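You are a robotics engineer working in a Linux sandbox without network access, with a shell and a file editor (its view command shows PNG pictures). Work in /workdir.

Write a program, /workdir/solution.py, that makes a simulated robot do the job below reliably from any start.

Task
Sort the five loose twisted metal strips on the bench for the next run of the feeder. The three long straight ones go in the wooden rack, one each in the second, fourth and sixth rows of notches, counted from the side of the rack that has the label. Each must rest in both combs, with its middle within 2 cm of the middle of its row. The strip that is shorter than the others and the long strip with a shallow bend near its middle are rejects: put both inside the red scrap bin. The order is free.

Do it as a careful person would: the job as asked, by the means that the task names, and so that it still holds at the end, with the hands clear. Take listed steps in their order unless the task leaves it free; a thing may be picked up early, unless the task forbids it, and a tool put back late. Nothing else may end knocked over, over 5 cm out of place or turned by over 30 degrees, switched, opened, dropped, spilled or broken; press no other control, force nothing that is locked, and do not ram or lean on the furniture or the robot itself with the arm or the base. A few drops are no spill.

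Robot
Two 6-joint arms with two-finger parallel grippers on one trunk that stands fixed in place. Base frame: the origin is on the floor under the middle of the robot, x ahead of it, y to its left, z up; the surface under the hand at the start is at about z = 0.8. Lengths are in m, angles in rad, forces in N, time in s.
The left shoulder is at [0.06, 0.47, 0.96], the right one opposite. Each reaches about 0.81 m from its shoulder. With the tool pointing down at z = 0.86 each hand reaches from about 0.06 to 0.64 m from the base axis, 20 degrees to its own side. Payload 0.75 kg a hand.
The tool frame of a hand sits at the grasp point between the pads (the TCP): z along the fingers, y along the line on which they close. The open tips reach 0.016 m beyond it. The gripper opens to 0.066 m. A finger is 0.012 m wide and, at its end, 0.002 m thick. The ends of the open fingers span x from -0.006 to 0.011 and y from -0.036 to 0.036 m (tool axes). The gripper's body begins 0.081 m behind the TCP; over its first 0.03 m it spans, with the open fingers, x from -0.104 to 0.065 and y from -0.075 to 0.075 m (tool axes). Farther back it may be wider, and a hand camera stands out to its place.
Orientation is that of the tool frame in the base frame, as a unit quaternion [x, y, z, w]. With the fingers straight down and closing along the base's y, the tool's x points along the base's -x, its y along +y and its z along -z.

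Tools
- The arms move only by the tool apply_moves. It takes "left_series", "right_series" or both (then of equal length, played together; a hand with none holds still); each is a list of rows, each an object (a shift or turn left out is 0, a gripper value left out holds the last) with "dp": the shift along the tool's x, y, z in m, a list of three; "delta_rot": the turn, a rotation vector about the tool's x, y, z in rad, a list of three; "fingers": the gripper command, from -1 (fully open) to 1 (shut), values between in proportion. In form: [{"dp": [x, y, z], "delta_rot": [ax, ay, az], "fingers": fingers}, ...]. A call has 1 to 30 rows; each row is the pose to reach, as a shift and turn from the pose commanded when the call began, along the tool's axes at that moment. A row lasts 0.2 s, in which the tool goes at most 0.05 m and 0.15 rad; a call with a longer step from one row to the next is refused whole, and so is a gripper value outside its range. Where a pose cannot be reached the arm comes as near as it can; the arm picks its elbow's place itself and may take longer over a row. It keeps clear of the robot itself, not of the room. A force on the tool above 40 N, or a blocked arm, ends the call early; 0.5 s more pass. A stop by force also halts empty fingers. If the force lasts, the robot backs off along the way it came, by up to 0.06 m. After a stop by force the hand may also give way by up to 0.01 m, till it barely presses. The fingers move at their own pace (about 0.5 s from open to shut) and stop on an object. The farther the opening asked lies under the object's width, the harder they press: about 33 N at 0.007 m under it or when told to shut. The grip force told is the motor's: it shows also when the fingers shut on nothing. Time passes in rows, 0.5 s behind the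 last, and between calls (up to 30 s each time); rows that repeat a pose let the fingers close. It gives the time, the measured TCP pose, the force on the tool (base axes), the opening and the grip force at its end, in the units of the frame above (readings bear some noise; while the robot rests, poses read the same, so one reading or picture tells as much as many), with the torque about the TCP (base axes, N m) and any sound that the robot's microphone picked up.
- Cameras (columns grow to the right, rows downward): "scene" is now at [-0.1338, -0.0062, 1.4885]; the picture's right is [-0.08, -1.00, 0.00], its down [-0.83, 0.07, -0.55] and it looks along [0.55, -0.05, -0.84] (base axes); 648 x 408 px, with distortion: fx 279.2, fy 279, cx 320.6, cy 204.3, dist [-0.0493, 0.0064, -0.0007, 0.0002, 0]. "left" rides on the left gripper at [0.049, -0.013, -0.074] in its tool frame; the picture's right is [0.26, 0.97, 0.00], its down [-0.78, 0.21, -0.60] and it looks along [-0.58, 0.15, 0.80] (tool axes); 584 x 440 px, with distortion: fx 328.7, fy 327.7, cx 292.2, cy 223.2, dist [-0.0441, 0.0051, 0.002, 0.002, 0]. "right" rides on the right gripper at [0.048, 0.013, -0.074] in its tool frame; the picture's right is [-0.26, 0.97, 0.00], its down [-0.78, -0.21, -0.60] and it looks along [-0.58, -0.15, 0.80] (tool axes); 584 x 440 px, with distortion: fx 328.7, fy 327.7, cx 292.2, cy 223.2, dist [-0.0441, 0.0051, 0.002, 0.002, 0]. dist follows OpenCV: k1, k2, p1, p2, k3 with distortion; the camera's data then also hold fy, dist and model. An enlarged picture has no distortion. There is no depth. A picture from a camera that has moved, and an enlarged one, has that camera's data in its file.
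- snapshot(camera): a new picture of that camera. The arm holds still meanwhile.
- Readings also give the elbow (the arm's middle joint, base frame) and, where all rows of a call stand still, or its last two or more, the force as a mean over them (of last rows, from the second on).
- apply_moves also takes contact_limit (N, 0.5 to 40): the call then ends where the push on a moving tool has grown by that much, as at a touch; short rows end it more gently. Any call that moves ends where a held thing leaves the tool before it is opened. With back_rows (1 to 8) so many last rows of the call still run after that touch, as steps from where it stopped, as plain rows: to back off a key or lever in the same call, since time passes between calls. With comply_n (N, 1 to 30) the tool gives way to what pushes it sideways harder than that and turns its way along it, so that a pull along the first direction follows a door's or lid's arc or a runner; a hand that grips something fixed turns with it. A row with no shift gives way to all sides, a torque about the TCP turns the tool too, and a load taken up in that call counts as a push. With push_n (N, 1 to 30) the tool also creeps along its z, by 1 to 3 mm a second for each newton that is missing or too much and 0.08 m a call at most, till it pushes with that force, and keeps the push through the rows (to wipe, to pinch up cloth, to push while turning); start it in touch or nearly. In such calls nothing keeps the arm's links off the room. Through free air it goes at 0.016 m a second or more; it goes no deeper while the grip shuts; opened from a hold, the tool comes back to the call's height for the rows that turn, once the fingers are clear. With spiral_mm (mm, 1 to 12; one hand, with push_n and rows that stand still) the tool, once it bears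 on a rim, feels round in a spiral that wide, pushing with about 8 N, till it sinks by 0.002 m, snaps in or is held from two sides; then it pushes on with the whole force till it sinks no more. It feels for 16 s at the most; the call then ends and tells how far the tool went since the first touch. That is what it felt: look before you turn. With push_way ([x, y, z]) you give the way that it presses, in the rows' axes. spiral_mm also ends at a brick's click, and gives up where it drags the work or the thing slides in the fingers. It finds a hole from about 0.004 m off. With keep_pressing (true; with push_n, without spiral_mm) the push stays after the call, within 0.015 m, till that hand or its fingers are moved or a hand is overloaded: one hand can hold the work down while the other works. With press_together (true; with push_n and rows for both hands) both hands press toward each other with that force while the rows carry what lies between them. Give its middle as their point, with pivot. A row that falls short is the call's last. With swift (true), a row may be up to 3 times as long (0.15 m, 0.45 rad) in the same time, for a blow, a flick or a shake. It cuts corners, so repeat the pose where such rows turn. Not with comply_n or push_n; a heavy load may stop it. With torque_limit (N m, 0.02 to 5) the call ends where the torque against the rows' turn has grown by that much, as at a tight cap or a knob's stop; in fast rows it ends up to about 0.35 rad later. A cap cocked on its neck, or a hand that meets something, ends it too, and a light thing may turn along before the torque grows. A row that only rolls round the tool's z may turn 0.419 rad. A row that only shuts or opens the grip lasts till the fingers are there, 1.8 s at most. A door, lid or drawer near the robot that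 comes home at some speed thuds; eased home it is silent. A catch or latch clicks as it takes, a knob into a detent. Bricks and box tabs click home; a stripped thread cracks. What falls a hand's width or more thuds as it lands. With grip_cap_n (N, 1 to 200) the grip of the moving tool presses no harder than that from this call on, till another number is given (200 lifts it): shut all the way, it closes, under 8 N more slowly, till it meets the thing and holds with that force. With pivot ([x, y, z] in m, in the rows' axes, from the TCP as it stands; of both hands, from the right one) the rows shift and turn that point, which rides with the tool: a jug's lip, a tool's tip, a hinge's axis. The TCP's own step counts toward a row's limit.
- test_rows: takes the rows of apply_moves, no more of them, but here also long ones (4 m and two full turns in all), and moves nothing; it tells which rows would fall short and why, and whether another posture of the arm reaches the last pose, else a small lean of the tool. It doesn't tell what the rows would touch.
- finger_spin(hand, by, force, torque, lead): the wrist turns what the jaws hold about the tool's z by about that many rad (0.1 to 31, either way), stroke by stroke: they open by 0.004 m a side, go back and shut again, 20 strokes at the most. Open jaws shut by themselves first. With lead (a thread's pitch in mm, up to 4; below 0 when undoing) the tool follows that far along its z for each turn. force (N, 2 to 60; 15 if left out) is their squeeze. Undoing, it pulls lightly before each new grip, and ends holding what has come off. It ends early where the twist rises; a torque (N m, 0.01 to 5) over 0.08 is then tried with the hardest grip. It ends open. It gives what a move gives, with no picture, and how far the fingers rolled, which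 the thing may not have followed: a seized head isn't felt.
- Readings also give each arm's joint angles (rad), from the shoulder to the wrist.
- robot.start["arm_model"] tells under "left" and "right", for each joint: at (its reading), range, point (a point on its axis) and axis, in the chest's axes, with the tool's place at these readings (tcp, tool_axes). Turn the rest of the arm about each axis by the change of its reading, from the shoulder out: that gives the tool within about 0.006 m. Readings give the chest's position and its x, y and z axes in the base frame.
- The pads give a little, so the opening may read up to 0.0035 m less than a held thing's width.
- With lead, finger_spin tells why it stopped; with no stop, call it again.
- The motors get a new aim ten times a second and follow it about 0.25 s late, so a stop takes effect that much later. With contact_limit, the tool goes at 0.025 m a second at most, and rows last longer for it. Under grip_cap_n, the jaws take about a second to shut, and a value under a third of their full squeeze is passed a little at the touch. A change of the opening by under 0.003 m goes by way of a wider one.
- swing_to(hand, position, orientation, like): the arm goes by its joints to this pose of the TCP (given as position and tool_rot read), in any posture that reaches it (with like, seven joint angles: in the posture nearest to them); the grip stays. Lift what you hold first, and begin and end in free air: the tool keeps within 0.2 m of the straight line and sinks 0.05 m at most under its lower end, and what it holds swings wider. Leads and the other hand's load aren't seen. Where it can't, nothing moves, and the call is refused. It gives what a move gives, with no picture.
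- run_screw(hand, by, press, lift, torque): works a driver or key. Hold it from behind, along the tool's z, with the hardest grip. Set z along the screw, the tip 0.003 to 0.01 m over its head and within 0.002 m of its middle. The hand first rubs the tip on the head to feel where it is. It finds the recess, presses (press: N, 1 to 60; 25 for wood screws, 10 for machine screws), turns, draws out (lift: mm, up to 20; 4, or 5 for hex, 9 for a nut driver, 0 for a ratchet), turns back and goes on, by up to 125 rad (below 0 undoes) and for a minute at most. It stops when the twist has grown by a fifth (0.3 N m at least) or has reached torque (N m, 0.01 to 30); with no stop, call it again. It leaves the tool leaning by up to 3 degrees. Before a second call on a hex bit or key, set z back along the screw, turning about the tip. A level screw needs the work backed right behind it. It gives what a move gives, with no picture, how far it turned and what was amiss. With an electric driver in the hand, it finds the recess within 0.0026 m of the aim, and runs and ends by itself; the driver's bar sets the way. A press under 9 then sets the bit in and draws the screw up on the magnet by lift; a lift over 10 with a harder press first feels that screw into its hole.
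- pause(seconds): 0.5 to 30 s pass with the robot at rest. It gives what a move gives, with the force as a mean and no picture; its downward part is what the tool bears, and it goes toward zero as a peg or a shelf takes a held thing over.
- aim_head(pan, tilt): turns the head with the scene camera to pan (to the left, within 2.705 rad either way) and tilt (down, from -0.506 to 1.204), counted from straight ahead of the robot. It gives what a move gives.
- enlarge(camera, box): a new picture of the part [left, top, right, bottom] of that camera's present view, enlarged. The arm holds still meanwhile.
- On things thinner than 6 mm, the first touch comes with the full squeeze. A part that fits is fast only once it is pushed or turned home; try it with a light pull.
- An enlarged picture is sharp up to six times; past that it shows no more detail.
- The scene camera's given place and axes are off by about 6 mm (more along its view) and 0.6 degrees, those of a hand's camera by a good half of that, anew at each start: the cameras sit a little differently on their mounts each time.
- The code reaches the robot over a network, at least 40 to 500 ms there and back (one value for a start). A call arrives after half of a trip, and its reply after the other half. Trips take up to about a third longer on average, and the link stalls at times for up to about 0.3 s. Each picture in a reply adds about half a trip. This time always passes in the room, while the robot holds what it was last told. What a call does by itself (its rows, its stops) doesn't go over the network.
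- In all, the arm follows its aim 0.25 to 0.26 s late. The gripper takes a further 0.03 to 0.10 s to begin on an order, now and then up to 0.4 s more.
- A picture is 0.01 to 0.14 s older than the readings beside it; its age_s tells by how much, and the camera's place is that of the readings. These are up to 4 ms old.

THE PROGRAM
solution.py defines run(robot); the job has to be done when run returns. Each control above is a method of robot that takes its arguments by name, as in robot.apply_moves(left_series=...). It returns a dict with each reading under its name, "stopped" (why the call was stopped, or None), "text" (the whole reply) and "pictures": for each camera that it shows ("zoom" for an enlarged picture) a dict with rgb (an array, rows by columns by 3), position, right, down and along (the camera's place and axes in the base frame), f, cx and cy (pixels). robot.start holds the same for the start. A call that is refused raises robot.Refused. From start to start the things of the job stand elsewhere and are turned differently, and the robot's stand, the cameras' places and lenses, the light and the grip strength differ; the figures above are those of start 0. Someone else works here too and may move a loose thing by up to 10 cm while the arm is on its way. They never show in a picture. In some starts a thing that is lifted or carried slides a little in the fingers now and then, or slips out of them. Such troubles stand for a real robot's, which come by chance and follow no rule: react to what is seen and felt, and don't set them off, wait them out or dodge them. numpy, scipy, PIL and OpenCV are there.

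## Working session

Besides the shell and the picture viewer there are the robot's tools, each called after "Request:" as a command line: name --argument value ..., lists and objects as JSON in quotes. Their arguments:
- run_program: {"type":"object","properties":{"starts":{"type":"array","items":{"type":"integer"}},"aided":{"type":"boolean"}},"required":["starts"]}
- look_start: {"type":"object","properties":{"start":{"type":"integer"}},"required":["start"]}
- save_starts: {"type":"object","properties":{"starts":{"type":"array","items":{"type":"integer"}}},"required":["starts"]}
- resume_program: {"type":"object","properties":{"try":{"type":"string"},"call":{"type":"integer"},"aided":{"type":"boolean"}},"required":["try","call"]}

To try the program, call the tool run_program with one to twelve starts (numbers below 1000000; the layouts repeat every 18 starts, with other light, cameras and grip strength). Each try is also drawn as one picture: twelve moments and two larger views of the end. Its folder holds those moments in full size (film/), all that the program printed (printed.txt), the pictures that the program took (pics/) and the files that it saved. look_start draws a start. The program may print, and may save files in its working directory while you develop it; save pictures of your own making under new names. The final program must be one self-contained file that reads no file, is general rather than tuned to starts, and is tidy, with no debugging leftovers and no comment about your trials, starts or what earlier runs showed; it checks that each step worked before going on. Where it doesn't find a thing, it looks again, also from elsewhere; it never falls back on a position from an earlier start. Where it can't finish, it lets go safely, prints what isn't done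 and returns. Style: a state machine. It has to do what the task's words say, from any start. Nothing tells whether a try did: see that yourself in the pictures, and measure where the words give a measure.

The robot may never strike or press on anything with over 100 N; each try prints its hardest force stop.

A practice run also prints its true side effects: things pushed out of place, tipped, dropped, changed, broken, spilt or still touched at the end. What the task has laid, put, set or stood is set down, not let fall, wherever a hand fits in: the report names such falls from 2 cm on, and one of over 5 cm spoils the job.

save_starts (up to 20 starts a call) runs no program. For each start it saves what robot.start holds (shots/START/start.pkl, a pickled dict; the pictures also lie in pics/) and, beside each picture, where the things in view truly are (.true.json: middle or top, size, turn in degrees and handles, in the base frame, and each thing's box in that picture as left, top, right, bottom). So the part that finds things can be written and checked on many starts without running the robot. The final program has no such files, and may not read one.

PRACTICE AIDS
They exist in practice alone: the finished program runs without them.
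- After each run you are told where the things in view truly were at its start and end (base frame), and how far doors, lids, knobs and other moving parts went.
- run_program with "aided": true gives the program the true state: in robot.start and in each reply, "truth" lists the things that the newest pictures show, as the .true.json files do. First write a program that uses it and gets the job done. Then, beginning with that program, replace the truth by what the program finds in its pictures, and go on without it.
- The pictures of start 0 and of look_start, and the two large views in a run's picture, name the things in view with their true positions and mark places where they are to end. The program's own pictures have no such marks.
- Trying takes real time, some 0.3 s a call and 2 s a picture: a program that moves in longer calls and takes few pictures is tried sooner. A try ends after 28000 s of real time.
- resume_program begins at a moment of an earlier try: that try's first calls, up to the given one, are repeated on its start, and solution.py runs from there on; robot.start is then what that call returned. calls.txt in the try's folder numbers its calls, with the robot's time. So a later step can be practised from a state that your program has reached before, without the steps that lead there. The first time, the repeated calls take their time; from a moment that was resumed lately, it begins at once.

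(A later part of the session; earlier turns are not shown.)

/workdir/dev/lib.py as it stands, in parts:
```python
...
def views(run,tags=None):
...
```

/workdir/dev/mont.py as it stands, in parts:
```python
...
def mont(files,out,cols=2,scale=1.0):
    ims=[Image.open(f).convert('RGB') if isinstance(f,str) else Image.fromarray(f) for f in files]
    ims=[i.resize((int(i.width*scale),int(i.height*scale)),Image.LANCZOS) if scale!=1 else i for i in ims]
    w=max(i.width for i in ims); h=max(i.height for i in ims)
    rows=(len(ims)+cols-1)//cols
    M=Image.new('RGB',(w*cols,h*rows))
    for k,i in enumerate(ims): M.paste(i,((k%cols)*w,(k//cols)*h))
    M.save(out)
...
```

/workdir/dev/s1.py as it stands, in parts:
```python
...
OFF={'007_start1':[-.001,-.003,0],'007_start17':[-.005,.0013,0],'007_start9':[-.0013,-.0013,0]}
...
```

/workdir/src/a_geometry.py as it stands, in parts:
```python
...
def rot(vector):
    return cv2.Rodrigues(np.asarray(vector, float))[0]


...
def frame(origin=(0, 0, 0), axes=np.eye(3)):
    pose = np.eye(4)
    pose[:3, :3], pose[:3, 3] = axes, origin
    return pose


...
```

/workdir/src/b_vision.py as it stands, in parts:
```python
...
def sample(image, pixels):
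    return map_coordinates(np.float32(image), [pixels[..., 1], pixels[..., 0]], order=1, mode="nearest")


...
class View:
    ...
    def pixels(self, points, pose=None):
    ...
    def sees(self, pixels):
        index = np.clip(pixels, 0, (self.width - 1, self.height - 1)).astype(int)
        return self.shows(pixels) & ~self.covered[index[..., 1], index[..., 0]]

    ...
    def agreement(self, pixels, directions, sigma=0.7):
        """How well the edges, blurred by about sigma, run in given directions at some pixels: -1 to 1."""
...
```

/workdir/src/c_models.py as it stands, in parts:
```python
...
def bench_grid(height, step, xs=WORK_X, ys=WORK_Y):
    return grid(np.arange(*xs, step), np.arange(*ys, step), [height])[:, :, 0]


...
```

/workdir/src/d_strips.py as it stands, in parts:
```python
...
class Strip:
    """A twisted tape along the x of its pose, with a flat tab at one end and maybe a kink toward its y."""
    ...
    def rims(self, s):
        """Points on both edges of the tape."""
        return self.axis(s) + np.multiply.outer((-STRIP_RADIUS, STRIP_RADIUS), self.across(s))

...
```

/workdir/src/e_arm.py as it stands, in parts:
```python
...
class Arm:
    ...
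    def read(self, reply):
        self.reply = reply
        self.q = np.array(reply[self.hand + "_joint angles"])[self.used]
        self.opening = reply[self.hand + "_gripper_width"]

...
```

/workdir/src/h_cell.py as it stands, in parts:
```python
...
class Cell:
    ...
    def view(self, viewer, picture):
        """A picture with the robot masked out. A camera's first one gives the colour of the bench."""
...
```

```bash
cd /workdir && cat src/g_planner.py src/h_cell.py
```

```text
# ---------------------------------------------------------------- planning

def excess(value, free, scale):
    """A cost that is nil up to free, and one at scale beyond it."""
    return np.maximum((value - free) / scale, 0) ** 2


def options(*values):
    """Every combination of the values, as one array for each."""
    return grid(*values).reshape(-1, len(values)).T


class Relief:
    """A map of how high the things on the bench stand."""

    STEP, ORIGIN, SHAPE = 0.002, np.array([-0.1, -0.9]), np.array([550, 850])

    def __init__(self, things):
        self.maps = {0: np.full(self.SHAPE, BENCH_Z, np.float32)}
        for thing in things:
            tops = thing.tops()
            np.maximum.at(self.maps[0].ravel(), self.cells(tops), tops[:, 2])

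    def cells(self, points):
        index = np.clip(((points[..., :2] - self.ORIGIN) / self.STEP).astype(np.int32), 0, self.SHAPE - 1)
        return index[..., 0] * self.SHAPE[1] + index[..., 1]

    def depth(self, points, margins):
        """For each margin: how far each point lies under the highest thing within that margin of it."""
        cells, sizes = self.cells(points), [round(margin / self.STEP) for margin in margins]
        for size in set(sizes) - set(self.maps):
            self.maps[size] = cv2.dilate(self.maps[0], disc(2 * size + 1))
        return np.array([self.maps[size].ravel()[cells] - points[..., 2] for size in sizes])


class RowGoal:
    """A row of the rack."""

    hover, opening, give = 0.030, 0.036, 0.0005

    def __init__(self, rack, row):
        self.fixture, self.row = rack, row

    def poses(self, strip):
        """Poses for the strip, their costs, and the stations that need room."""
        along, roll = options(np.linspace(-0.009, 0.009, 7), np.arange(-0.8, 0.81, 0.1))
        seat = Rack.seat(self.row)
        poses = self.fixture.pose @ frames(seat[0], along, seat[2], self.fixture.heading(strip), roll)
        return poses, excess(abs(along), 0, 0.009) + excess(abs(roll), 0, 0.8), np.array([-1, 1]) * (LONG / 2 - 0.01)


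class BinGoal:
    """Anywhere along the bin, as near its floor as the hand can get."""

    hover, opening, give = BIN_TOP + 0.010, 0.026, 0.008

    def __init__(self, scrap_bin):
        self.fixture = scrap_bin

    def poses(self, strip):
        spare = BIN_HALF[1] - strip.length / 2 - 0.020
        aside, along, roll = options(np.arange(-0.06, 0.061, 0.004), (-spare, 0, spare), np.arange(-0.7, 0.71, 0.1))
        poses = self.fixture.pose @ frames(aside, along, BIN_WALL + STRIP_RADIUS + 0.003,
                                           self.fixture.heading(strip), roll)
        return poses, excess(abs(roll), 0, 0.8), strip.stations(spare=0.005)


class Planner:
    """Finds grasps, ways and poses for letting go, for one arm among some things."""

    OPENING, MOST_COST = 0.030, 120
    MARGINS, MARGIN_COSTS = np.array([0.016, 0.012, 0.008, 0.006, 0.004]), np.array([0, 1, 4, 9, 25])

    def __init__(self, arm, things):
        self.arm, self.relief = arm, Relief(things)

    def limb(self, tools):
        """The wrists and elbows that go with tool poses, with the elbow up."""
        wrists = tools[:, :3, 3] - WRIST_LENGTH * tools[:, :3, 2]
        line = wrists - self.arm.shoulder
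        span = np.linalg.norm(line, axis=1, keepdims=True)
        along = (span ** 2 + UPPER_ARM ** 2 - FOREARM ** 2) / (2 * span)
        up = unit(np.cross(np.cross(line, Z), line))
        return wrists, self.arm.shoulder + unit(line) * along + up * np.sqrt(np.maximum(UPPER_ARM ** 2 - along ** 2, 0))

    def strain(self, tools):
        """The cost of poses that stretch the arm, or bring its wrist near a limit or straight."""
        wrists, elbows = self.limb(tools)
        span = np.linalg.norm(wrists - self.arm.shoulder, axis=1)
        forearm, fingers = unit(wrists - elbows), tools[:, :3, 2]
        hinge = unit(np.cross(forearm, fingers))
        bend = np.arccos((forearm * fingers).sum(1))
        twist = np.arccos((hinge * unit(np.cross(Z, wrists - self.arm.shoulder))).sum(1))
        roll = np.arccos((hinge * tools[:, :3, 1]).sum(1))
        return (excess(span, 0.50, 0.04) + excess(span, 0.565, 0.003) + excess(span, 0.17, -0.005)
                + excess(bend, 0.55, -0.05) + excess(bend, 1.85, 0.03) + excess(twist, 0.9, 0.08)
                + excess(roll, 2.4, 0.06) + excess(roll, 0, 4))

    def lifts(self, tools, opening, margins, load=None):
        """For each margin: how far each pose must rise to keep it. Fingers and load may rest on things."""
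        margins = np.array(margins)
        wrists, elbows = self.limb(tools)
        forearm = wrists[:, None] + np.linspace(0, 0.6, 10)[:, None] * (elbows - wrists)[:, None]
        fingers = np.vstack([finger_points(side, opening) for side in (-1, 1)])
        needs = [self.relief.depth(carry(tools, BODY), margins).max(2) + margins[:, None],
                 self.relief.depth(forearm - Z * FOREARM_RADIUS, margins + FOREARM_RADIUS).max(2) + margins[:, None],
                 self.relief.depth(carry(tools, fingers), margins - 0.003).max(2)]
        if load is not None:
            needs.append(self.relief.depth(carry(tools, load) - Z * STRIP_RADIUS, margins + 0.006).max(2))
        return np.maximum(np.max(needs, axis=0), 0)

    def eased(self, tools, opening, give, load=None):
        """The poses, raised where more room is worth it, and what room and rise cost."""
        lifts = self.lifts(tools, opening, self.MARGINS, load)
        costs = self.MARGIN_COSTS[:, None] + excess(lifts, 0, give) + excess(lifts, 0.036, 0.0005)
        best = costs.argmin(0), np.arange(len(tools))
        return frames(z=lifts[best]) @ tools, costs[best]

    def grasps(self, strip):
        """Tool poses that pinch the tape where it lies flat against the pads, cheapest first, with their costs."""
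        rolls = np.arange(-0.6, 0.61, 0.075)
        flip, turn, pitch, roll = options((0, np.pi), range(-3, 4), np.arange(-0.75, 0.76, 0.25), rolls)
        flat = (np.pi / 2 + roll - strip.level_phase) / TWIST
        station = (flat + HALF_TWIST / 2) % HALF_TWIST + (turn - 0.5) * HALF_TWIST
        places = strip.axis(station)
        under = -self.relief.depth(places, [0])[0]
        corner = 0.006 * np.abs(np.sin(pitch)) + (self.OPENING / 2 + 0.002) * np.abs(np.sin(roll))
        overlap = np.clip((under - 0.001 - corner) / np.cos(pitch) / np.cos(roll), -0.005, 0.010)
        tools = (strip.level @ frames(yaw=strip.slant(station), roll=roll + np.pi)
                 @ frames(yaw=flip, pitch=pitch) @ frames(-PAD_X, 0, overlap - TIP_Z))
        tools[:, :3, 3] += places - strip.middle
        tools, costs = self.eased(tools, self.OPENING, 0.0005)
        costs += (self.strain(tools) + self.strain(frames(z=0.08) @ tools) / 2 + excess(abs(pitch), 0, 0.25)
                  + excess(abs(station), 0, 0.03) + excess(abs(station), strip.length / 2 - 0.04, 0.002)
                  + excess(overlap, 0.008, -0.0025) + excess(abs(roll), 0, 0.5))
        best = costs.reshape(-1, len(rolls)).argmin(1) + np.arange(0, len(costs), len(rolls))
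        best = best[np.argsort(costs[best])]
        return list(zip(tools[best], costs[best]))

    def release(self, strip, tool, goal, bound=MOST_COST):
        """The best pose for letting go of a strip that the tool holds like this, and its cost; None if all cost more."""
        poses, costs, stations = goal.poses(strip)
        tools = poses @ invert(strip.level) @ tool
        costs = costs + (self.strain(tools) + self.strain(frames(z=goal.hover) @ tools)) / 2
        tools, costs = tools[costs < bound], costs[costs < bound]
        if not len(tools):
            return None
        tools, more = self.eased(tools, goal.opening, goal.give, carry(invert(tool), strip.axis(stations)))
        best = np.argmin(costs + more)
        return (tools[best], (costs + more)[best]) if (costs + more)[best] < bound else None

    def grasp(self, strip, goal):
        """The best grasp for taking a strip to a goal, or None."""
        best, bound = None, self.MOST_COST
        for tool, cost in self.grasps(strip):
            release = self.release(strip, tool, goal, bound - cost - 0.5)
            if release:
                best, bound = tool, cost + release[1]
        return best

    def way(self, pose, load=None):
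        """Motor angles that lead up, across and down to a pose, as low as the things allow."""
        arm, here = self.arm, self.arm.tool()
        level = min(here[2, 3], pose[2, 3])
        for _ in range(10):
            start, end = (shifted(low, Z * max(level - low[2, 3], 0)) for low in (here, pose))
            rise, top = arm.straight(arm.q, start), arm.posture(end)
            descent = None if top is None else arm.straight(top, pose)
            if not (rise and descent):
                break
            across = np.linspace(rise[-1], top, 30)
            lowered = frames(z=-0.012) @ np.array([arm.tool(q) for q in across])
            lift = self.lifts(lowered, arm.opening, [0.014], load).max()
            if not lift:
                return [*rise, *across, *descent]
            level += lift + 0.004
        raise Setback(f"the {arm.hand} arm has no clear way")

    def vantages(self, target, distances, height, count):
        """Well spread postures from which the hand's camera sees a target, with the hand well above everything."""
        random = np.random.default_rng(0)
        yaw, roll, pitch, distance = random.uniform((1.2, -0.7, -0.7, distances[0]), (5.1, 0.7, 0.7, distances[1]),
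                                                    (1500, 4)).T
        tools = frames(yaw=yaw, roll=roll + np.pi, pitch=pitch)
        cameras = tools @ self.arm.mount
        tools[:, :3, 3] = target - distance[:, None] * unit(cameras[:, :3, 2] - 0.25 * cameras[:, :3, 1]) - cameras[:, :3, 3]
        hand = carry(tools, np.vstack([BODY, Z * TIP_Z]))
        tools = tools[(self.strain(tools) < 3) & (hand[..., 2].min(1) > height) & (hand[..., 0].max(1) < HAND_LIMIT_X)
                      & (self.lifts(tools, FULL_OPENING, [0.07])[0] == 0)]
        postures = [q for q in map(self.arm.posture, tools[:50]) if q is not None]
        chosen = sorted(postures, key=lambda q: np.linalg.norm(q - self.arm.q))[:1]
        while len(chosen) < min(count, len(postures)):
            chosen.append(max(postures, key=lambda q: np.linalg.norm(q - np.array(chosen), axis=1).min()))
        return chosen


# ---------------------------------------------------------------- the bench as the robot knows it

class Cell:
    """The arms, the cameras and what they have shown."""

    TILES = [corners((0.29, 0.31, 0.02), (0.44, y, BENCH_Z + 0.02)) for y in (-0.33, 0.12)]

    def __init__(self, robot):
        self.robot = robot
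        self.right, self.left = self.arms = [Arm(robot, hand) for hand in ("right", "left")]
        robot.aim_head(pan=-0.15, tilt=0.8)
        self.scene = robot.snapshot(camera="scene")["pictures"]["scene"]
        self.head = Head(self.scene)
        self.calibration = Calibration()
        for viewer in (self.head, *self.arms):
            self.calibration.add(viewer)
        self.tints = {}
        self.rack = self.bin = None
        self.loose, self.racked, self.binned = [], {}, []

    def planner(self, arm, without=None):
        things = [self.rack, self.bin, *self.loose, *self.racked.values(), *self.binned]
        return Planner(arm, [thing for thing in things if thing not in (None, without)])

    def view(self, viewer, picture):
        """A picture with the robot masked out. A camera's first one gives the colour of the bench."""
        view = View(picture, viewer.camera(), self.tints.get(viewer, (0, 0)))
        for arm in self.arms:
            for part in arm.hulls(own_camera=arm is viewer):
                view.cover(part, 4)
        if viewer not in self.tints:
            pixels = view.pixels(bench_grid(BENCH_Z, 0.01, (0.22, 0.45), (-0.55, 0.5)))
            pixels = pixels[view.shows(pixels) & (sample(view.covered, pixels) < 0.5)]
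            self.tints[viewer] = [np.median(sample(view.tint[..., k], pixels)) for k in (0, 1)]
            return self.view(viewer, picture)
        return view

    def hand_view(self, arm):
        return self.view(arm, self.robot.snapshot(camera=arm.hand)["pictures"][arm.hand])

    def scene_view(self, points):
        """An enlarged picture of some points from the scene camera."""
        whole = View(self.scene, self.head.camera())
        pixels = np.clip(whole.pixels(points), 10, (whole.width - 10, whole.height - 10))
        box = np.r_[pixels.min(0) - 10, pixels.max(0) + 10].astype(int).tolist()
        return self.view(self.head, self.robot.enlarge(camera="scene", box=box)["pictures"]["zoom"])

    def park(self, arm):
        pose = frame((0.30, arm.shoulder[1], 1.15), rot(Y * np.pi))
        if arm.miss(pose) > 0.05:
            arm.follow(self.planner(arm).way(pose), 0.04)

    def learn(self, viewer, view, fixture):
        """Calibrate by a fixture in a picture; tells whether it was where it might be."""
        fit = self.calibration.look(viewer, view, fixture)
        seen = fit is not None and fit.share > 0.6
        if seen:
            self.calibration.learn(viewer, view, fixture, fit)
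        return seen

    def find_fixture(self, kind, view):
        fixture = kind.find(view)
        if fixture:
            self.calibration.add(fixture)
        if not (fixture and self.learn(self.head, view, fixture)):
            return None
        if kind is Rack and fixture.print_share(view, 1) > fixture.print_share(view, -1):
            fixture = Rack(fixture.place + [0, 0, np.pi])
            self.calibration.add(fixture)
            self.learn(self.head, view, fixture)
        return fixture

    def calibrate(self, arm, fixture, distances, height):
        """Fit the camera's mount by the fingertips, then the arm by views of a fixture."""
        view, edges = self.hand_view(arm), fingertip_edges(arm.opening)
        view.covered[:] = False
        outline = Outline(view, -view.light / 60, view.covered, lambda x: view.pixels(edges, nudge(arm.mount, x)))
        fit = Fit([outline], np.diag(arm.ERROR_SPREAD[12:] ** 2))
        if fit.share > 0.6:
            self.calibration.learn_mount(arm, fit)
        postures, good = self.planner(arm).vantages(fixture.pose[:3, 3], distances, height, 7), 0
        while postures:
            q = postures.pop(np.argmin([np.linalg.norm(q - arm.q) for q in postures]))
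            arm.follow(self.planner(arm).way(arm.tool(q)), 0.04)
            good += self.learn(arm, self.hand_view(arm), fixture)
        self.park(arm)
        return good
```

```bash
cd /workdir && cat dev/rec.py dev/ex5.py dev/lib.py dev/s1.py dev/s2.py dev/p1.py dev/show.py
```

```text
# ---- dev recorder
import pickle as _pk, time as _tm
class Rec:
    def __init__(s, robot):
        s._r=robot; s.start=robot.start; s.Refused=robot.Refused; s.log=[('start',{},robot.start)]; s.truth=robot.start.get('truth')
    def __getattr__(s,name):
        f=getattr(s._r,name)
        def call(**kw):
            r=f(**kw); s.log.append((name,kw,r))
            if r.get('truth'): s.truth=r['truth']
            return r
        return call
    def note(s,*a): s.log.append(('note',a,{}))
    def save(s): _pk.dump(s.log,open('log.pkl','wb'))
np.set_printoptions(linewidth=200,suppress=True,precision=4)

def run(robot):
    robot=Rec(robot)
    try: go(robot)
    finally: robot.save()

def go(robot):
    c=Cell(robot)
    for a in c.arms: c.park(a)
    V=[c.scene_view(t) for t in c.TILES]
    c.rack=c.find_fixture(Rack,V[0]); c.bin=c.find_fixture(Bin,V[1])
    g=c.calibrate(c.right,c.rack,(.2,.36),.94), c.calibrate(c.left,c.bin,(.3,.5),1.0)
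    def snap(tag,v,arm=None,**k):
        robot.note('view',tag,v.pose,v.bench_tint,np.packbits(v.covered),arm and arm.tool(),c.rack.place.copy(),c.bin.place.copy(),k); return v
    def T(): return [t for t in robot.truth if 'twisted' in t['name']]
    T0={t['name']:t for t in robot.start['truth']}
    gr=np.array(T0['fourth rack groove']['top']); offR=carry(c.rack.pose,c.rack.seat(4))-gr; offR[2]=0
    offB=np.r_[c.bin.place[:2]-T0['red scrap bin']['centre'][:2],0]
    print('cal',g,offR[:2]*1e3,offB[:2]*1e3,np.degrees([c.rack.place[2],c.bin.place[2]]),T0['red scrap bin']['yaw'])
    def mk(t):
        a=np.radians(t['yaw']); d=np.array([np.cos(a),np.sin(a),0]); n=t['name']; m=np.array(t['centre'])+(offR if 'metal' in n else offB)
        s=Strip(lying(m-d,m+d),SHORT if 'short' in n else LONG,0.011 if 'bent' in n else 0,0,-1); s.phase=np.pi/2+TWIST*(s.length/2-TAB); return s
    def rel(arm,s):
        t=min(T(),key=lambda t:np.linalg.norm(t['centre']-arm.tool()[:3,3])+(mk(t).kind!=s.kind)); h=invert(arm.tool())@mk(t).pose
        return f"{np.int32(np.round(h[:3,3]*1e3))} y{np.degrees(h[1,0]/h[0,0]):.0f} f{t['foot_top_z'][1]-t['foot_top_z'][0]:.3f} w{arm.opening*1e3:.1f}"
    rows=list(ROWS); done=0
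    for turn in range(8):
        for a in c.arms: c.park(a)
        robot.snapshot(camera='scene'); tr=T()
        for k,t in enumerate(c.TILES): snap('tile',c.scene_view(t),truth=tr)
        c.loose=[mk(t) for t in tr if t['centre'][2]<.82 and np.abs(c.bin.local(np.array(t['centre']))[0])>.08 or t['centre'][2]<.82 and t['name']=='twisted metal strip']
        if not c.loose: break
        s=min(c.loose,key=lambda s:(s.kind=='bent',-s.middle[0]))
        A=c.right if s.kind=='straight' else c.left
        goal=RowGoal(c.rack,rows[0]) if A is c.right else BinGoal(c.bin)
        P=c.planner(A,s); Q=c.planner(A)
        try:
            G=P.grasp(s,goal)
            A.follow(Q.way(shifted(G,Z*.08)),.04); v=snap('hover',c.hand_view(A),A,truth=T())
            if s.kind=='bent':
                s2=max((Strip(s.pose,LONG,k,s.phase,-1).fitted([v],[.004,.001,.003,.02,.2,.002]) for k in(.011,-.011)),key=lambda r:r[1].support)[0]
            else: s2=s.fitted([v],[.004,.001,.003,.02,.2,.0003])[0]
            now=min(T(),key=lambda t:np.linalg.norm(mk(t).middle-s.middle))
            if np.linalg.norm(mk(now).middle-s.middle)>.004: print('MOVED at hover',now['centre'],s.middle); continue
            G=P.grasp(s2,goal); A.grip(P.OPENING)
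            A.follow(Q.way(shifted(G,Z*.03)),.015); A.settle(shifted(G,Z*.03)); snap('near',c.hand_view(A),A,truth=T())
            now=min(T(),key=lambda t:np.linalg.norm(mk(t).middle-s.middle))
            if np.linalg.norm(mk(now).middle-s.middle)>.004: print('MOVED at near',now['centre'],s.middle); continue
            A.move(G,.008,False); m=A.miss(G); A.grip(0); G=A.tool(); c.loose.remove(s); s=s2
            held=invert(G)@s.pose
            print(s.kind,'lean',np.int32(np.degrees(G[:2,2])),f'miss {m*1e3:.1f}',np.int32(np.round(held[:3,3]*1e3)),f'y{np.degrees(held[1,0]/held[0,0]):.0f} w{A.opening*1e3:.1f}',end=' | ')
            A.move(shifted(G,Z*.03)); snap('lift',c.hand_view(A),A,held=s.at(held).__dict__,truth=T()); print(rel(A,s),end=' | ')
            snap('lift_scene',c.scene_view(s.at(A.tool()@held).corners),A,held=s.at(held).__dict__,truth=T())
            D,_=P.release(s,G,goal); load=carry(invert(G),s.axis())
            U=shifted(D,Z*goal.hover); A.follow(P.way(U,load),.03); A.settle(U,.002)
            snap('over',c.hand_view(A),A,held=s.at(held).__dict__,truth=T()); print(rel(A,s),end=' | ')
            snap('over_scene',c.scene_view(np.vstack([goal.fixture.corners,s.at(A.tool()@held).corners])),A,held=s.at(held).__dict__,truth=T())
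            A.move(D,.012,False); print(f'lay {gap(D,A.tool())[:3]*1e3} w{A.opening*1e3:.1f} F{np.linalg.norm(A.reply[A.hand+"_force"]):.0f}',end=' ')
            laid=s.at(A.tool()@held); A.grip(goal.opening); A.move(U,.012); A.grip(FULL_OPENING)
            W=U@frame((.07,0,-.13)) if A is c.right else U@frame((.03,0,-.05))
            A.follow(P.way(W),.03); snap('inspect',c.hand_view(A),A,laid=laid.__dict__,truth=T()); print(f'z {laid.middle[2]:.3f}')
            if A is c.right: c.racked[rows.pop(0)]=laid
            else: laid.pose[2,3]=.812; c.binned.append(laid.at(laid.pose))
        except Setback as e:
            print('SETBACK',e,A.opening,A.reply['time'])
            if A.command is None: A.back_off()
            A.grip(.04)
import glob,pickle,sys
sys.path.insert(0,'/workdir/dev')
from mont import mont
for _f in sorted(glob.glob('/workdir/src/[a-y]_*.py')): exec(compile(open(_f).read(),_f,'exec'))
np.set_printoptions(linewidth=200,suppress=True,precision=3)
def campose(p): return frame(p['position'],square(np.column_stack([p['right'],p['down'],p['along']])))
def toolpose(r,h): return frame(r[h+'_position'],Rotation.from_quat(r[h+'_tool_rot']).as_matrix())
def draw(fit,k=0,base=None):
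    o=fit.outlines[k]; im=(o.view.rgb if base is None else np.dstack([base]*3)).clip(0,255).astype(np.uint8).copy()
    off,w,s,_=o.match(fit.x,2)
    for q,a,b in zip(o.project(fit.x)[0],w,s):
        if o.view.shows(q): cv2.circle(im,tuple(np.int32(q*16)),14,(255,0,0) if a>.3 else (0,0,255) if b else (0,160,0),-1,cv2.LINE_AA,4)
    return im
def load(run):
    return pickle.load(open(glob.glob(f'/workdir/runs/{run}/log.pkl' if '_' in run else f'/workdir/runs/{run}*/log.pkl')[0],'rb'))
def overlay(view,strip,im=None,col=(255,0,0)):
    im=view.rgb.clip(0,255).astype(np.uint8).copy() if im is None else im
    s=strip.stations(0.001)
    for side in(-1,1):
        q=view.pixels(strip.axis(s)+side*strip.across(s)*STRIP_RADIUS)
        cv2.polylines(im,[np.int32(q*16)],False,col,1,cv2.LINE_AA,4)
    return im
import json,time
class FakeRobot:
    def __init__(s,n): s.start=pickle.load(open(f'/workdir/shots/{n}/start.pkl','rb'))
def true_things(T):
    strips=[]; rack=bin_=None
    for t in T:
        n=t['name']
        if 'twisted' in n:
            a=np.radians(t['yaw']); d=np.array([np.cos(a),np.sin(a),0]); c=np.array(t['centre'])
            strips.append(Strip(lying(c-d,c+d),SHORT if 'short' in n else LONG,0.011 if 'bent' in n else 0,np.pi/2+TWIST*(0.145 if 'short' not in n else 0.115),-1))
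        if n=='red scrap bin': bin_=Bin((*t['centre'][:2],np.radians(t['yaw'])))
        if n=='fourth rack groove': rack=Rack((t['top'][0]-0.015,t['top'][1],0))
    return rack,bin_,strips
def true_layout(n): return true_things(json.load(open(f'/workdir/shots/{n}/pics/000_scene.true.json'))['things'])
def views(run,tags=None):
    log=load(run); out=[]; w={}
    for i,(n,k,r) in enumerate(log):
        for h in('left','right'):
            if h+'_gripper_width' in r: w[h]=r[h+'_gripper_width']
        if n=='note' and k[0]=='view' and (tags is None or k[1] in tags):
            j=max(j for j in range(i) if log[j][2].get('pictures')); (cam,p),=log[j][2]['pictures'].items()
            v=View(p,k[2],k[3]); v.covered=np.unpackbits(k[4])[:v.covered.size].reshape(v.covered.shape)>0
            v.tag,v.tool,v.rack,v.bin,v.extra,v.cam,v.index,v.opening=k[1],k[5],Rack(k[6]),Bin(k[7]),k[8],cam,i,w.get(cam); out.append(v)
    return out
def shade(v):
    im=v.rgb.clip(0,255).astype(np.uint8).copy(); im[v.covered]=im[v.covered]//2+np.uint8([0,0,60]); return im
exec(open('/workdir/dev/lib.py').read())
def mk(t,off):
    a=np.radians(t['yaw']); d=np.array([np.cos(a),np.sin(a),0]); n=t['name']; m=np.array(t['centre'])+off
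    s=Strip(lying(m-d,m+d),SHORT if 'short' in n else LONG,0.011 if 'bent' in n else 0,0,-1); s.phase=np.pi/2+TWIST*(s.length/2-TAB); return s
OFF={'007_start1':[-.001,-.003,0],'007_start17':[-.005,.0013,0],'007_start9':[-.0013,-.0013,0]}
if __name__=='__main__':
  out=[]
  for run in OFF:
    V=views(run,['tile'])
    for pair in(V[:2],V[-2:])[:int(sys.argv[1])]:
      ims=[None,None]
      for t in pair[0].extra['truth']:
        s=mk(t,OFF[run]); t0=time.time(); s0=s
        vs=[pair[0]] if t['name']=='twisted metal strip' else [pair[1]]
        if s.kind=='bent': s.kink=0
        s=s.fitted(vs,[.003,.0005,.002,.02,.6,.008]); s=s.with_ends(vs,(SHORT,LONG),.04); s=s.fitted(vs,[.001,.0005,.002,.005,.1,.002])
        print(run,t['name'][:9],t['centre'][2],s.kind,np.round((s.middle-s0.middle)*1e3,1),round(s.kink*1e3,1),s.tab,'m',round(s.match(vs),2),round(time.time()-t0,2))
        k=pair.index(vs[0]); ims[k]=overlay(vs[0],s,ims[k])
      out+=[i for i in ims if i is not None]
  mont(out[:6],'pics/a.png',3)
exec(open('/workdir/dev/s1.py').read().split('if __name__')[0])
out=[]
for run in OFF:
    V=views(run,['lift','lift_scene','over','over_scene'])
    for a,b in zip(V[::2],V[1::2]):
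        d=a.extra['held']; s0=Strip(a.tool@d['pose'],d['length'],d['kink'],d['phase'],d['tab'])
        t=min(a.extra['truth'],key=lambda t:np.linalg.norm(t['centre']-s0.middle)); T=mk(t,OFF[run])
        line=f"{run[9:]} {a.tag} {t['name'][:5]} true {np.degrees(np.arcsin(np.cross(s0.pose[:3,0],T.pose[:3,0])[2]*np.sign(s0.pose[:3,0]@T.pose[:3,0]))):4.1f} h{t['foot_top_z'][1]-t['foot_top_z'][0]:.3f} {np.round((T.middle-s0.middle)*1e3)} |"
        for vs in([a],[b],[a,b]):
            t0=time.time(); s=s0.fitted(vs,[.002,.002,.03,.05,.25,.0005]); g=gap(s0.level,s.level); c=np.cross(s0.pose[:3,0],s.pose[:3,0])
            line+=f" y{np.degrees(c[2]):4.1f} p{np.degrees(s.pose[2,0]):4.1f} {g[0]*1e3:4.1f} {g[2]*1e3:4.1f} m{s.match(vs):.2f} |"
        print(line,round(time.time()-t0,2)); out+=[overlay(a,s),overlay(b,s)]
mont(out[:6]+out[16:20]+out[-4:-2],'pics/a.png',4,.8)
exec(open('/workdir/dev/lib.py').read())
def desc(t,s):
    h=invert(t)@s.pose; return f'st {-(t[:3,3]-s.middle)@s.pose[:3,0]*-1e3:4.0f} x_y {t[1,0]:+.0f} lean {np.degrees(np.arcsin(t[0,2])):3.0f} {np.degrees(np.arcsin(t[1,2])):3.0f}'
for n in map(int,sys.argv[2:]):
    rb=FakeRobot(n); rack,bin_,S=true_layout(n); L=Arm(rb,'left'); R=Arm(rb,'right')
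    rows=list(ROWS)
    for s in sorted(S,key=lambda s:(s.kind=='bent',-s.middle[0])):
        if sys.argv[1]=='bin' and s.kind=='straight': continue
        S.remove(s); t0=time.time()
        goal=RowGoal(rack,rows.pop(0)) if s.kind=='straight' else BinGoal(bin_)
        P=Planner(R if s.kind=='straight' else L,[rack,bin_]+S)
        g=P.grasp(s,goal)
        if g is None: print(n,s.kind,'none'); continue
        t,tc=P.release(s,g,goal); dt=time.time()-t0
        s2=s.at(t@invert(g)@s.pose); fall=s2.middle[2]-.812
        if s.kind!='straight': s2.pose[2,3]=.812
        S.append(s2.at(s2.pose)); up=frame(Z*goal.hover)@t
        m=lambda t,o:[int(1e3*a) for a,l in zip(P.MARGINS,P.lifts(t[None],o,P.MARGINS)[:,0]) if l<1e-4][:1]
        print(n,s.kind[:4],desc(g,s),m(g,.03),'|',f'c {tc:.1f}',desc(t,s2)[-12:],m(t,goal.opening),f'fall {fall*1e3:.0f}',np.int32(goal.fixture.local(s2.middle)[:2]*1e3),f'str {P.arm.stretch(g):.3f} {P.arm.stretch(t):.3f} {P.arm.stretch(up):.3f}',all(P.arm.posture(a) is not None for a in(g,t,up)),round(dt,1))
exec(open('/workdir/dev/lib.py').read())
log=load(sys.argv[1]); t0,t1=float(sys.argv[2]),float(sys.argv[3]); t=0
for i,(n,k,r) in enumerate(log):
    t=r.get('time',t)
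    if not t0<=t<=t1: continue
    if n=='apply_moves':
        h=list(k)[0].split('_')[0]; rows=k[h+'_series']
        print(i,t,h[0],len(rows),'dp',np.round(np.array(rows[-1]['dp'])*1e3,1),'f',rows[-1].get('fingers'),r[h+'_position'],'F',r[h+'_force'],'w',r[h+'_gripper_width'],r['stopped'] or '')
    elif n=='note' and k[0]=='view': print(i,'view',k[1],None if k[5] is None else k[5][:3,3],[(a['centre'],a['yaw']) for a in k[8].get('truth',[]) if k[5] is not None and np.linalg.norm(a['centre']-k[5][:3,3])<float(sys.argv[4])])
    elif n not in('snapshot','enlarge'): print(i,t,n,k if n=='note' else '')
```

View /workdir/start0/pics/000_scene.png

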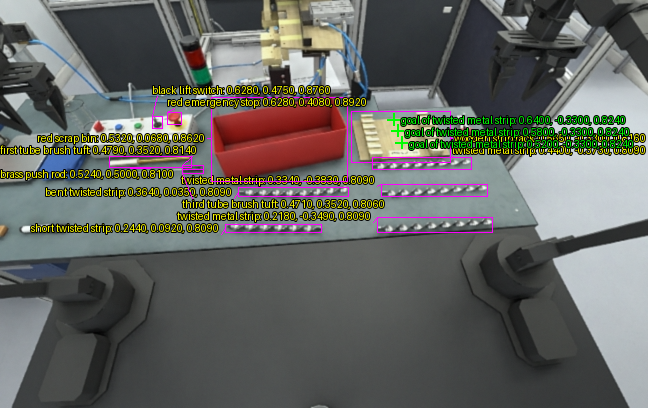

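```bash
cd /workdir && export OMP_NUM_THREADS=1 && python dev/s1.py 2 && ls runs/007_start1 && cat runs/007_start1/printed.txt
```

```text
007_start1 twisted m 0.809 straight [-0.2 -0.  -0. ] 0.4 -1 m 0.35 0.84
007_start1 twisted m 0.809 straight [-0.6 -0.   0. ] 0.2 -1 m 0.4 0.72
007_start1 twisted m 0.809 straight [-0.9  0.   0.3] 0.3 -1 m 0.43 0.67
007_start1 short twi 0.809 short [0.9 0.1 0. ] 0.1 -1 m 0.42 0.73
007_start1 bent twis 0.809 bent [-4.   2.  -0.2] -9.9 -1 m 0.39 0.67
007_start1 twisted m 0.837 straight [-0.2  0.  -0.1] -0.5 -1 m 0.34 2.64
007_start1 twisted m 0.833 straight [ -0.1 -10.    0. ] -0.3 -1 m 0.38 2.32
007_start1 twisted m 0.833 straight [-0.5  0.  -0.1] 0.6 -1 m 0.42 1.43
007_start1 short twi 0.813 straight [  6.5 -39.5   0.1] -4.0 -1 m 0.22 1.53
007_start1 bent twis 0.821 short [-2.8 18.3 -0. ] -15.7 1 m 0.26 1.12
007_start17 twisted m 0.809 straight [-0.5 -0.   0.1] 0.1 -1 m 0.37 1.71
007_start17 twisted m 0.809 straight [-0.6 -0.   0.3] -0.0 -1 m 0.39 1.07
007_start17 twisted m 0.809 straight [-0.6 -0.   0.2] 0.3 -1 m 0.4 0.71
007_start17 short twi 0.809 short [ 0.4 -0.1 -0. ] 0.2 -1 m 0.41 0.77
007_start17 bent twis 0.809 bent [6.2 3.3 0.2] -9.7 -1 m 0.39 0.82
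007_start17 twisted m 0.833 straight [-0.8 -2.  -0. ] -0.2 -1 m 0.33 1.71
007_start17 twisted m 0.833 straight [-0.6 -2.   0. ] -0.2 -1 m 0.39 1.28
007_start17 twisted m 0.833 straight [-0.1  0.  -0.1] -0.0 -1 m 0.42 1.15
007_start17 short twi 0.813 straight [  2.1 -30.    0.1] -2.8 -1 m 0.22 0.92
007_start17 bent twis 0.818 bent [13.8 21.6  0.4] -7.3 1 m 0.28 1.26
007_start9 twisted m 0.809 straight [-0.4 -0.   0.1] 0.3 -1 m 0.41 1.11
007_start9 twisted m 0.809 straight [-0.5 -0.   0. ] 0.4 -1 m 0.42 0.76
007_start9 twisted m 0.809 straight [-0.8  0.   0.1] 0.5 -1 m 0.41 0.75
007_start9 short twi 0.809 short [-2.8 13.7  0. ] -1.4 1 m 0.48 0.95
007_start9 bent twis 0.809 bent [6.5 1.1 0.1] -10.1 -1 m 0.4 1.65
007_start9 twisted m 0.839 straight [-0.5  0.1 -0.1] -1.2 -1 m 0.38 1.78
007_start9 twisted m 0.833 straight [ 0.  -0.  -0.1] 0.1 -1 m 0.39 2.64
007_start9 twisted m 0.837 straight [ 0.1 -0.  -0.2] -0.7 -1 m 0.4 1.75
007_start9 short twi 0.813 straight [ -3.4 -30.5   0.3] 3.2 -1 m 0.23 1.17
007_start9 bent twis 0.819 bent [11.4  5.6  0.6] -8.1 -1 m 0.3 1.02
calls.txt
film
film.png
log.pkl
pics
printed.txt
solution.py
cal (np.int64(7), np.int64(7)) [-1.2 -3.2] [-0.7 -2.7] [0.1 9.7] -170.0
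straight lean [13  0] miss 1.6 [33  2  9] y0 w7.4 | [33  2 11] y4 f0.021 w7.4 | [33  2 11] y3 f0.031 w7.3 | lay [2.4 0.7 5.9] w7.3 F9 z 0.839
straight lean [4 0] miss 3.8 [-10   2   9] y-0 w7.4 | [-10  -1  11] y3 f0.019 w7.2 | [-10   0  11] y3 f0.023 w7.1 | lay [1.6 1.4 4.9] w7.1 F8 z 0.838
short lean [0 0] miss 1.8 [-2  0  6] y0 w7.7 | [0 0 7] y1 f0.021 w7.7 | [-1  0  8] y1 f0.025 w7.6 | lay [-1.5  0.8 -0.7] w7.6 F6 z 0.824
SETBACK the right arm stopped: stopped in row 1 (right hand): the force on the tool passed its limit at 54 N (the readings are from after the stop); the commanded pose is now the measured one 0.0072 297.5
straight lean [4 0] miss 1.4 [-1 -1  8] y0 w7.5 | [-1 -1 10] y2 f0.026 w7.8 | [0 0 9] y2 f0.026 w7.8 | lay [ 0.6 -0.7  2.5] w7.8 F5 z 0.835
bent lean [21  0] miss 1.8 [-66   4  14] y-2 w3.8 | [-66  -9  10] y15 f0.031 w3.4 | [-65  -9  11] y14 f0.045 w3.6 | lay [ 1.2 -0.   6.7] w3.0 F12 z 0.838
```

View /workdir/pics/a.png

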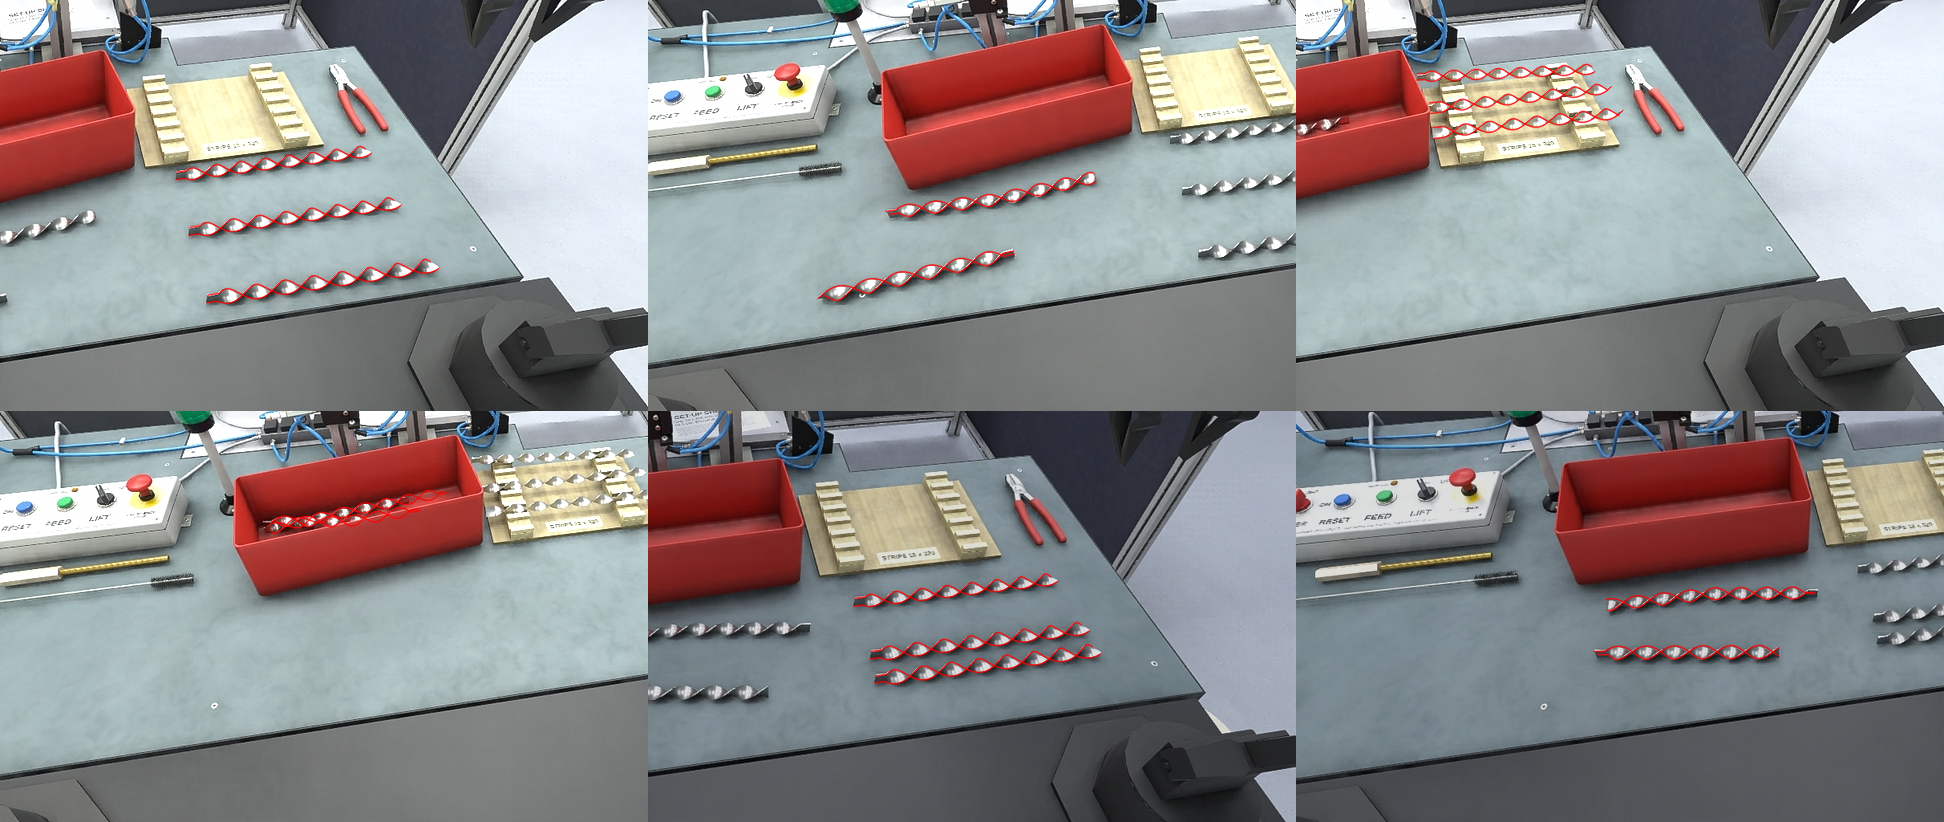

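```bash
cd /workdir && export OMP_NUM_THREADS=1 && cat > dev/d1.py <<'E'
exec(open('/workdir/dev/s1.py').read().split('if __name__')[0])
def turn_maps(view, points, yaws):
    flat=points.reshape(-1,3); px=view.pixels(flat); seen=view.sees(px)
    slopes=np.float32(np.stack([view.pixels(flat[seen]+0.001*e)-px[seen] for e in np.eye(3)],1)*1000) # n,3,2
    s=np.linspace(-.02,.02,11)[:-1]+.002
    maps=np.zeros((len(yaws),len(flat)),np.float32)
    sigma=0.0015*np.median(np.linalg.norm(slopes[:,:2],axis=2))
    for k,yaw in enumerate(yaws):
        st=Strip(frame(axes=rot(Z*yaw)))
        a=np.float32(st.rims(s).reshape(-1,3)); b=np.float32(st.rims(s+.001).reshape(-1,3))-a
        at=np.float32(px[seen])[None]+np.tensordot(a,slopes,(1,1)); di=np.tensordot(b,slopes,(1,1))
        maps[k,seen]=np.concatenate([view.agreement(at[:,i:i+30000],di[:,i:i+30000],sigma).mean(0) for i in range(0,at.shape[1],30000)])
    return maps.reshape(len(yaws),*points.shape[:2])
def chain_map(maps,step,n=3):
    best=np.full(maps.shape[1:],-1.,np.float32); arg=np.zeros(best.shape)
    for yaw in np.arange(0,np.pi,np.radians(2.5)):
        m=maps[round(yaw/np.pi*len(maps))%len(maps)]
        def sh(d): return cv2.warpAffine(m,np.float32([[1,0,d*np.sin(yaw)/step],[0,1,d*np.cos(yaw)/step]]),m.shape[::-1])
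        on=[sh(d) for d in (np.arange(n)-(n-1)/2)*.04]; off=[sh(d) for d in (np.arange(n+1)-n/2)*.04]
        sc=np.mean(on,0)/2+np.min(on,0)/2-np.maximum(np.mean(off,0),0)
        arg[sc>best]=yaw; best=np.maximum(best,sc)
    return best,arg
if __name__=='__main__':
  out=[]
  for run in OFF:
    V=views(run,['tile'])
    for v in V[:2]+V[-2:]:
        pts=bench_grid(.815,.003); t0=time.time()
        m=turn_maps(v,pts,np.arange(16)*np.pi/16); t1=time.time(); b,a=chain_map(m,.003)
        print(t1-t0,time.time()-t1,m.max(),b.max())
        o=np.dstack([sample(v.rgb[...,k],v.pixels(pts)) for k in range(3)])*v.sees(v.pixels(pts))[...,None]
        f=lambda a:np.dstack([np.clip(a*700,0,255)]*3)
        out.append(np.uint8(np.vstack([x[::-1,::-1] for x in(o,f(b))])))
  mont(out,'pics/a.png',4,1.2)
E
python dev/d1.py
```

```text
1.058901309967041 0.6736104488372803 0.46929675 0.39911115
1.5603759288787842 1.122955322265625 0.5410918 0.43398225
1.2337374687194824 0.6741127967834473 0.46488675 0.4346639
1.4323382377624512 0.9871878623962402 0.53892076 0.473292
1.2081804275512695 0.7051002979278564 0.48057333 0.4084912
1.5359878540039062 0.7300004959106445 0.533906 0.3840962
1.1268277168273926 0.8179576396942139 0.483462 0.43554574
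1.725437879562378 0.9285376071929932 0.5320098 0.46235707
1.5358905792236328 1.936300277709961 0.45173883 0.41306517
2.703258991241455 0.7758605480194092 0.5346004 0.42911622
1.6098358631134033 0.9464006423950195 0.47737288 0.43323237
2.26999568939209 1.4215404987335205 0.5336922 0.46530896
```

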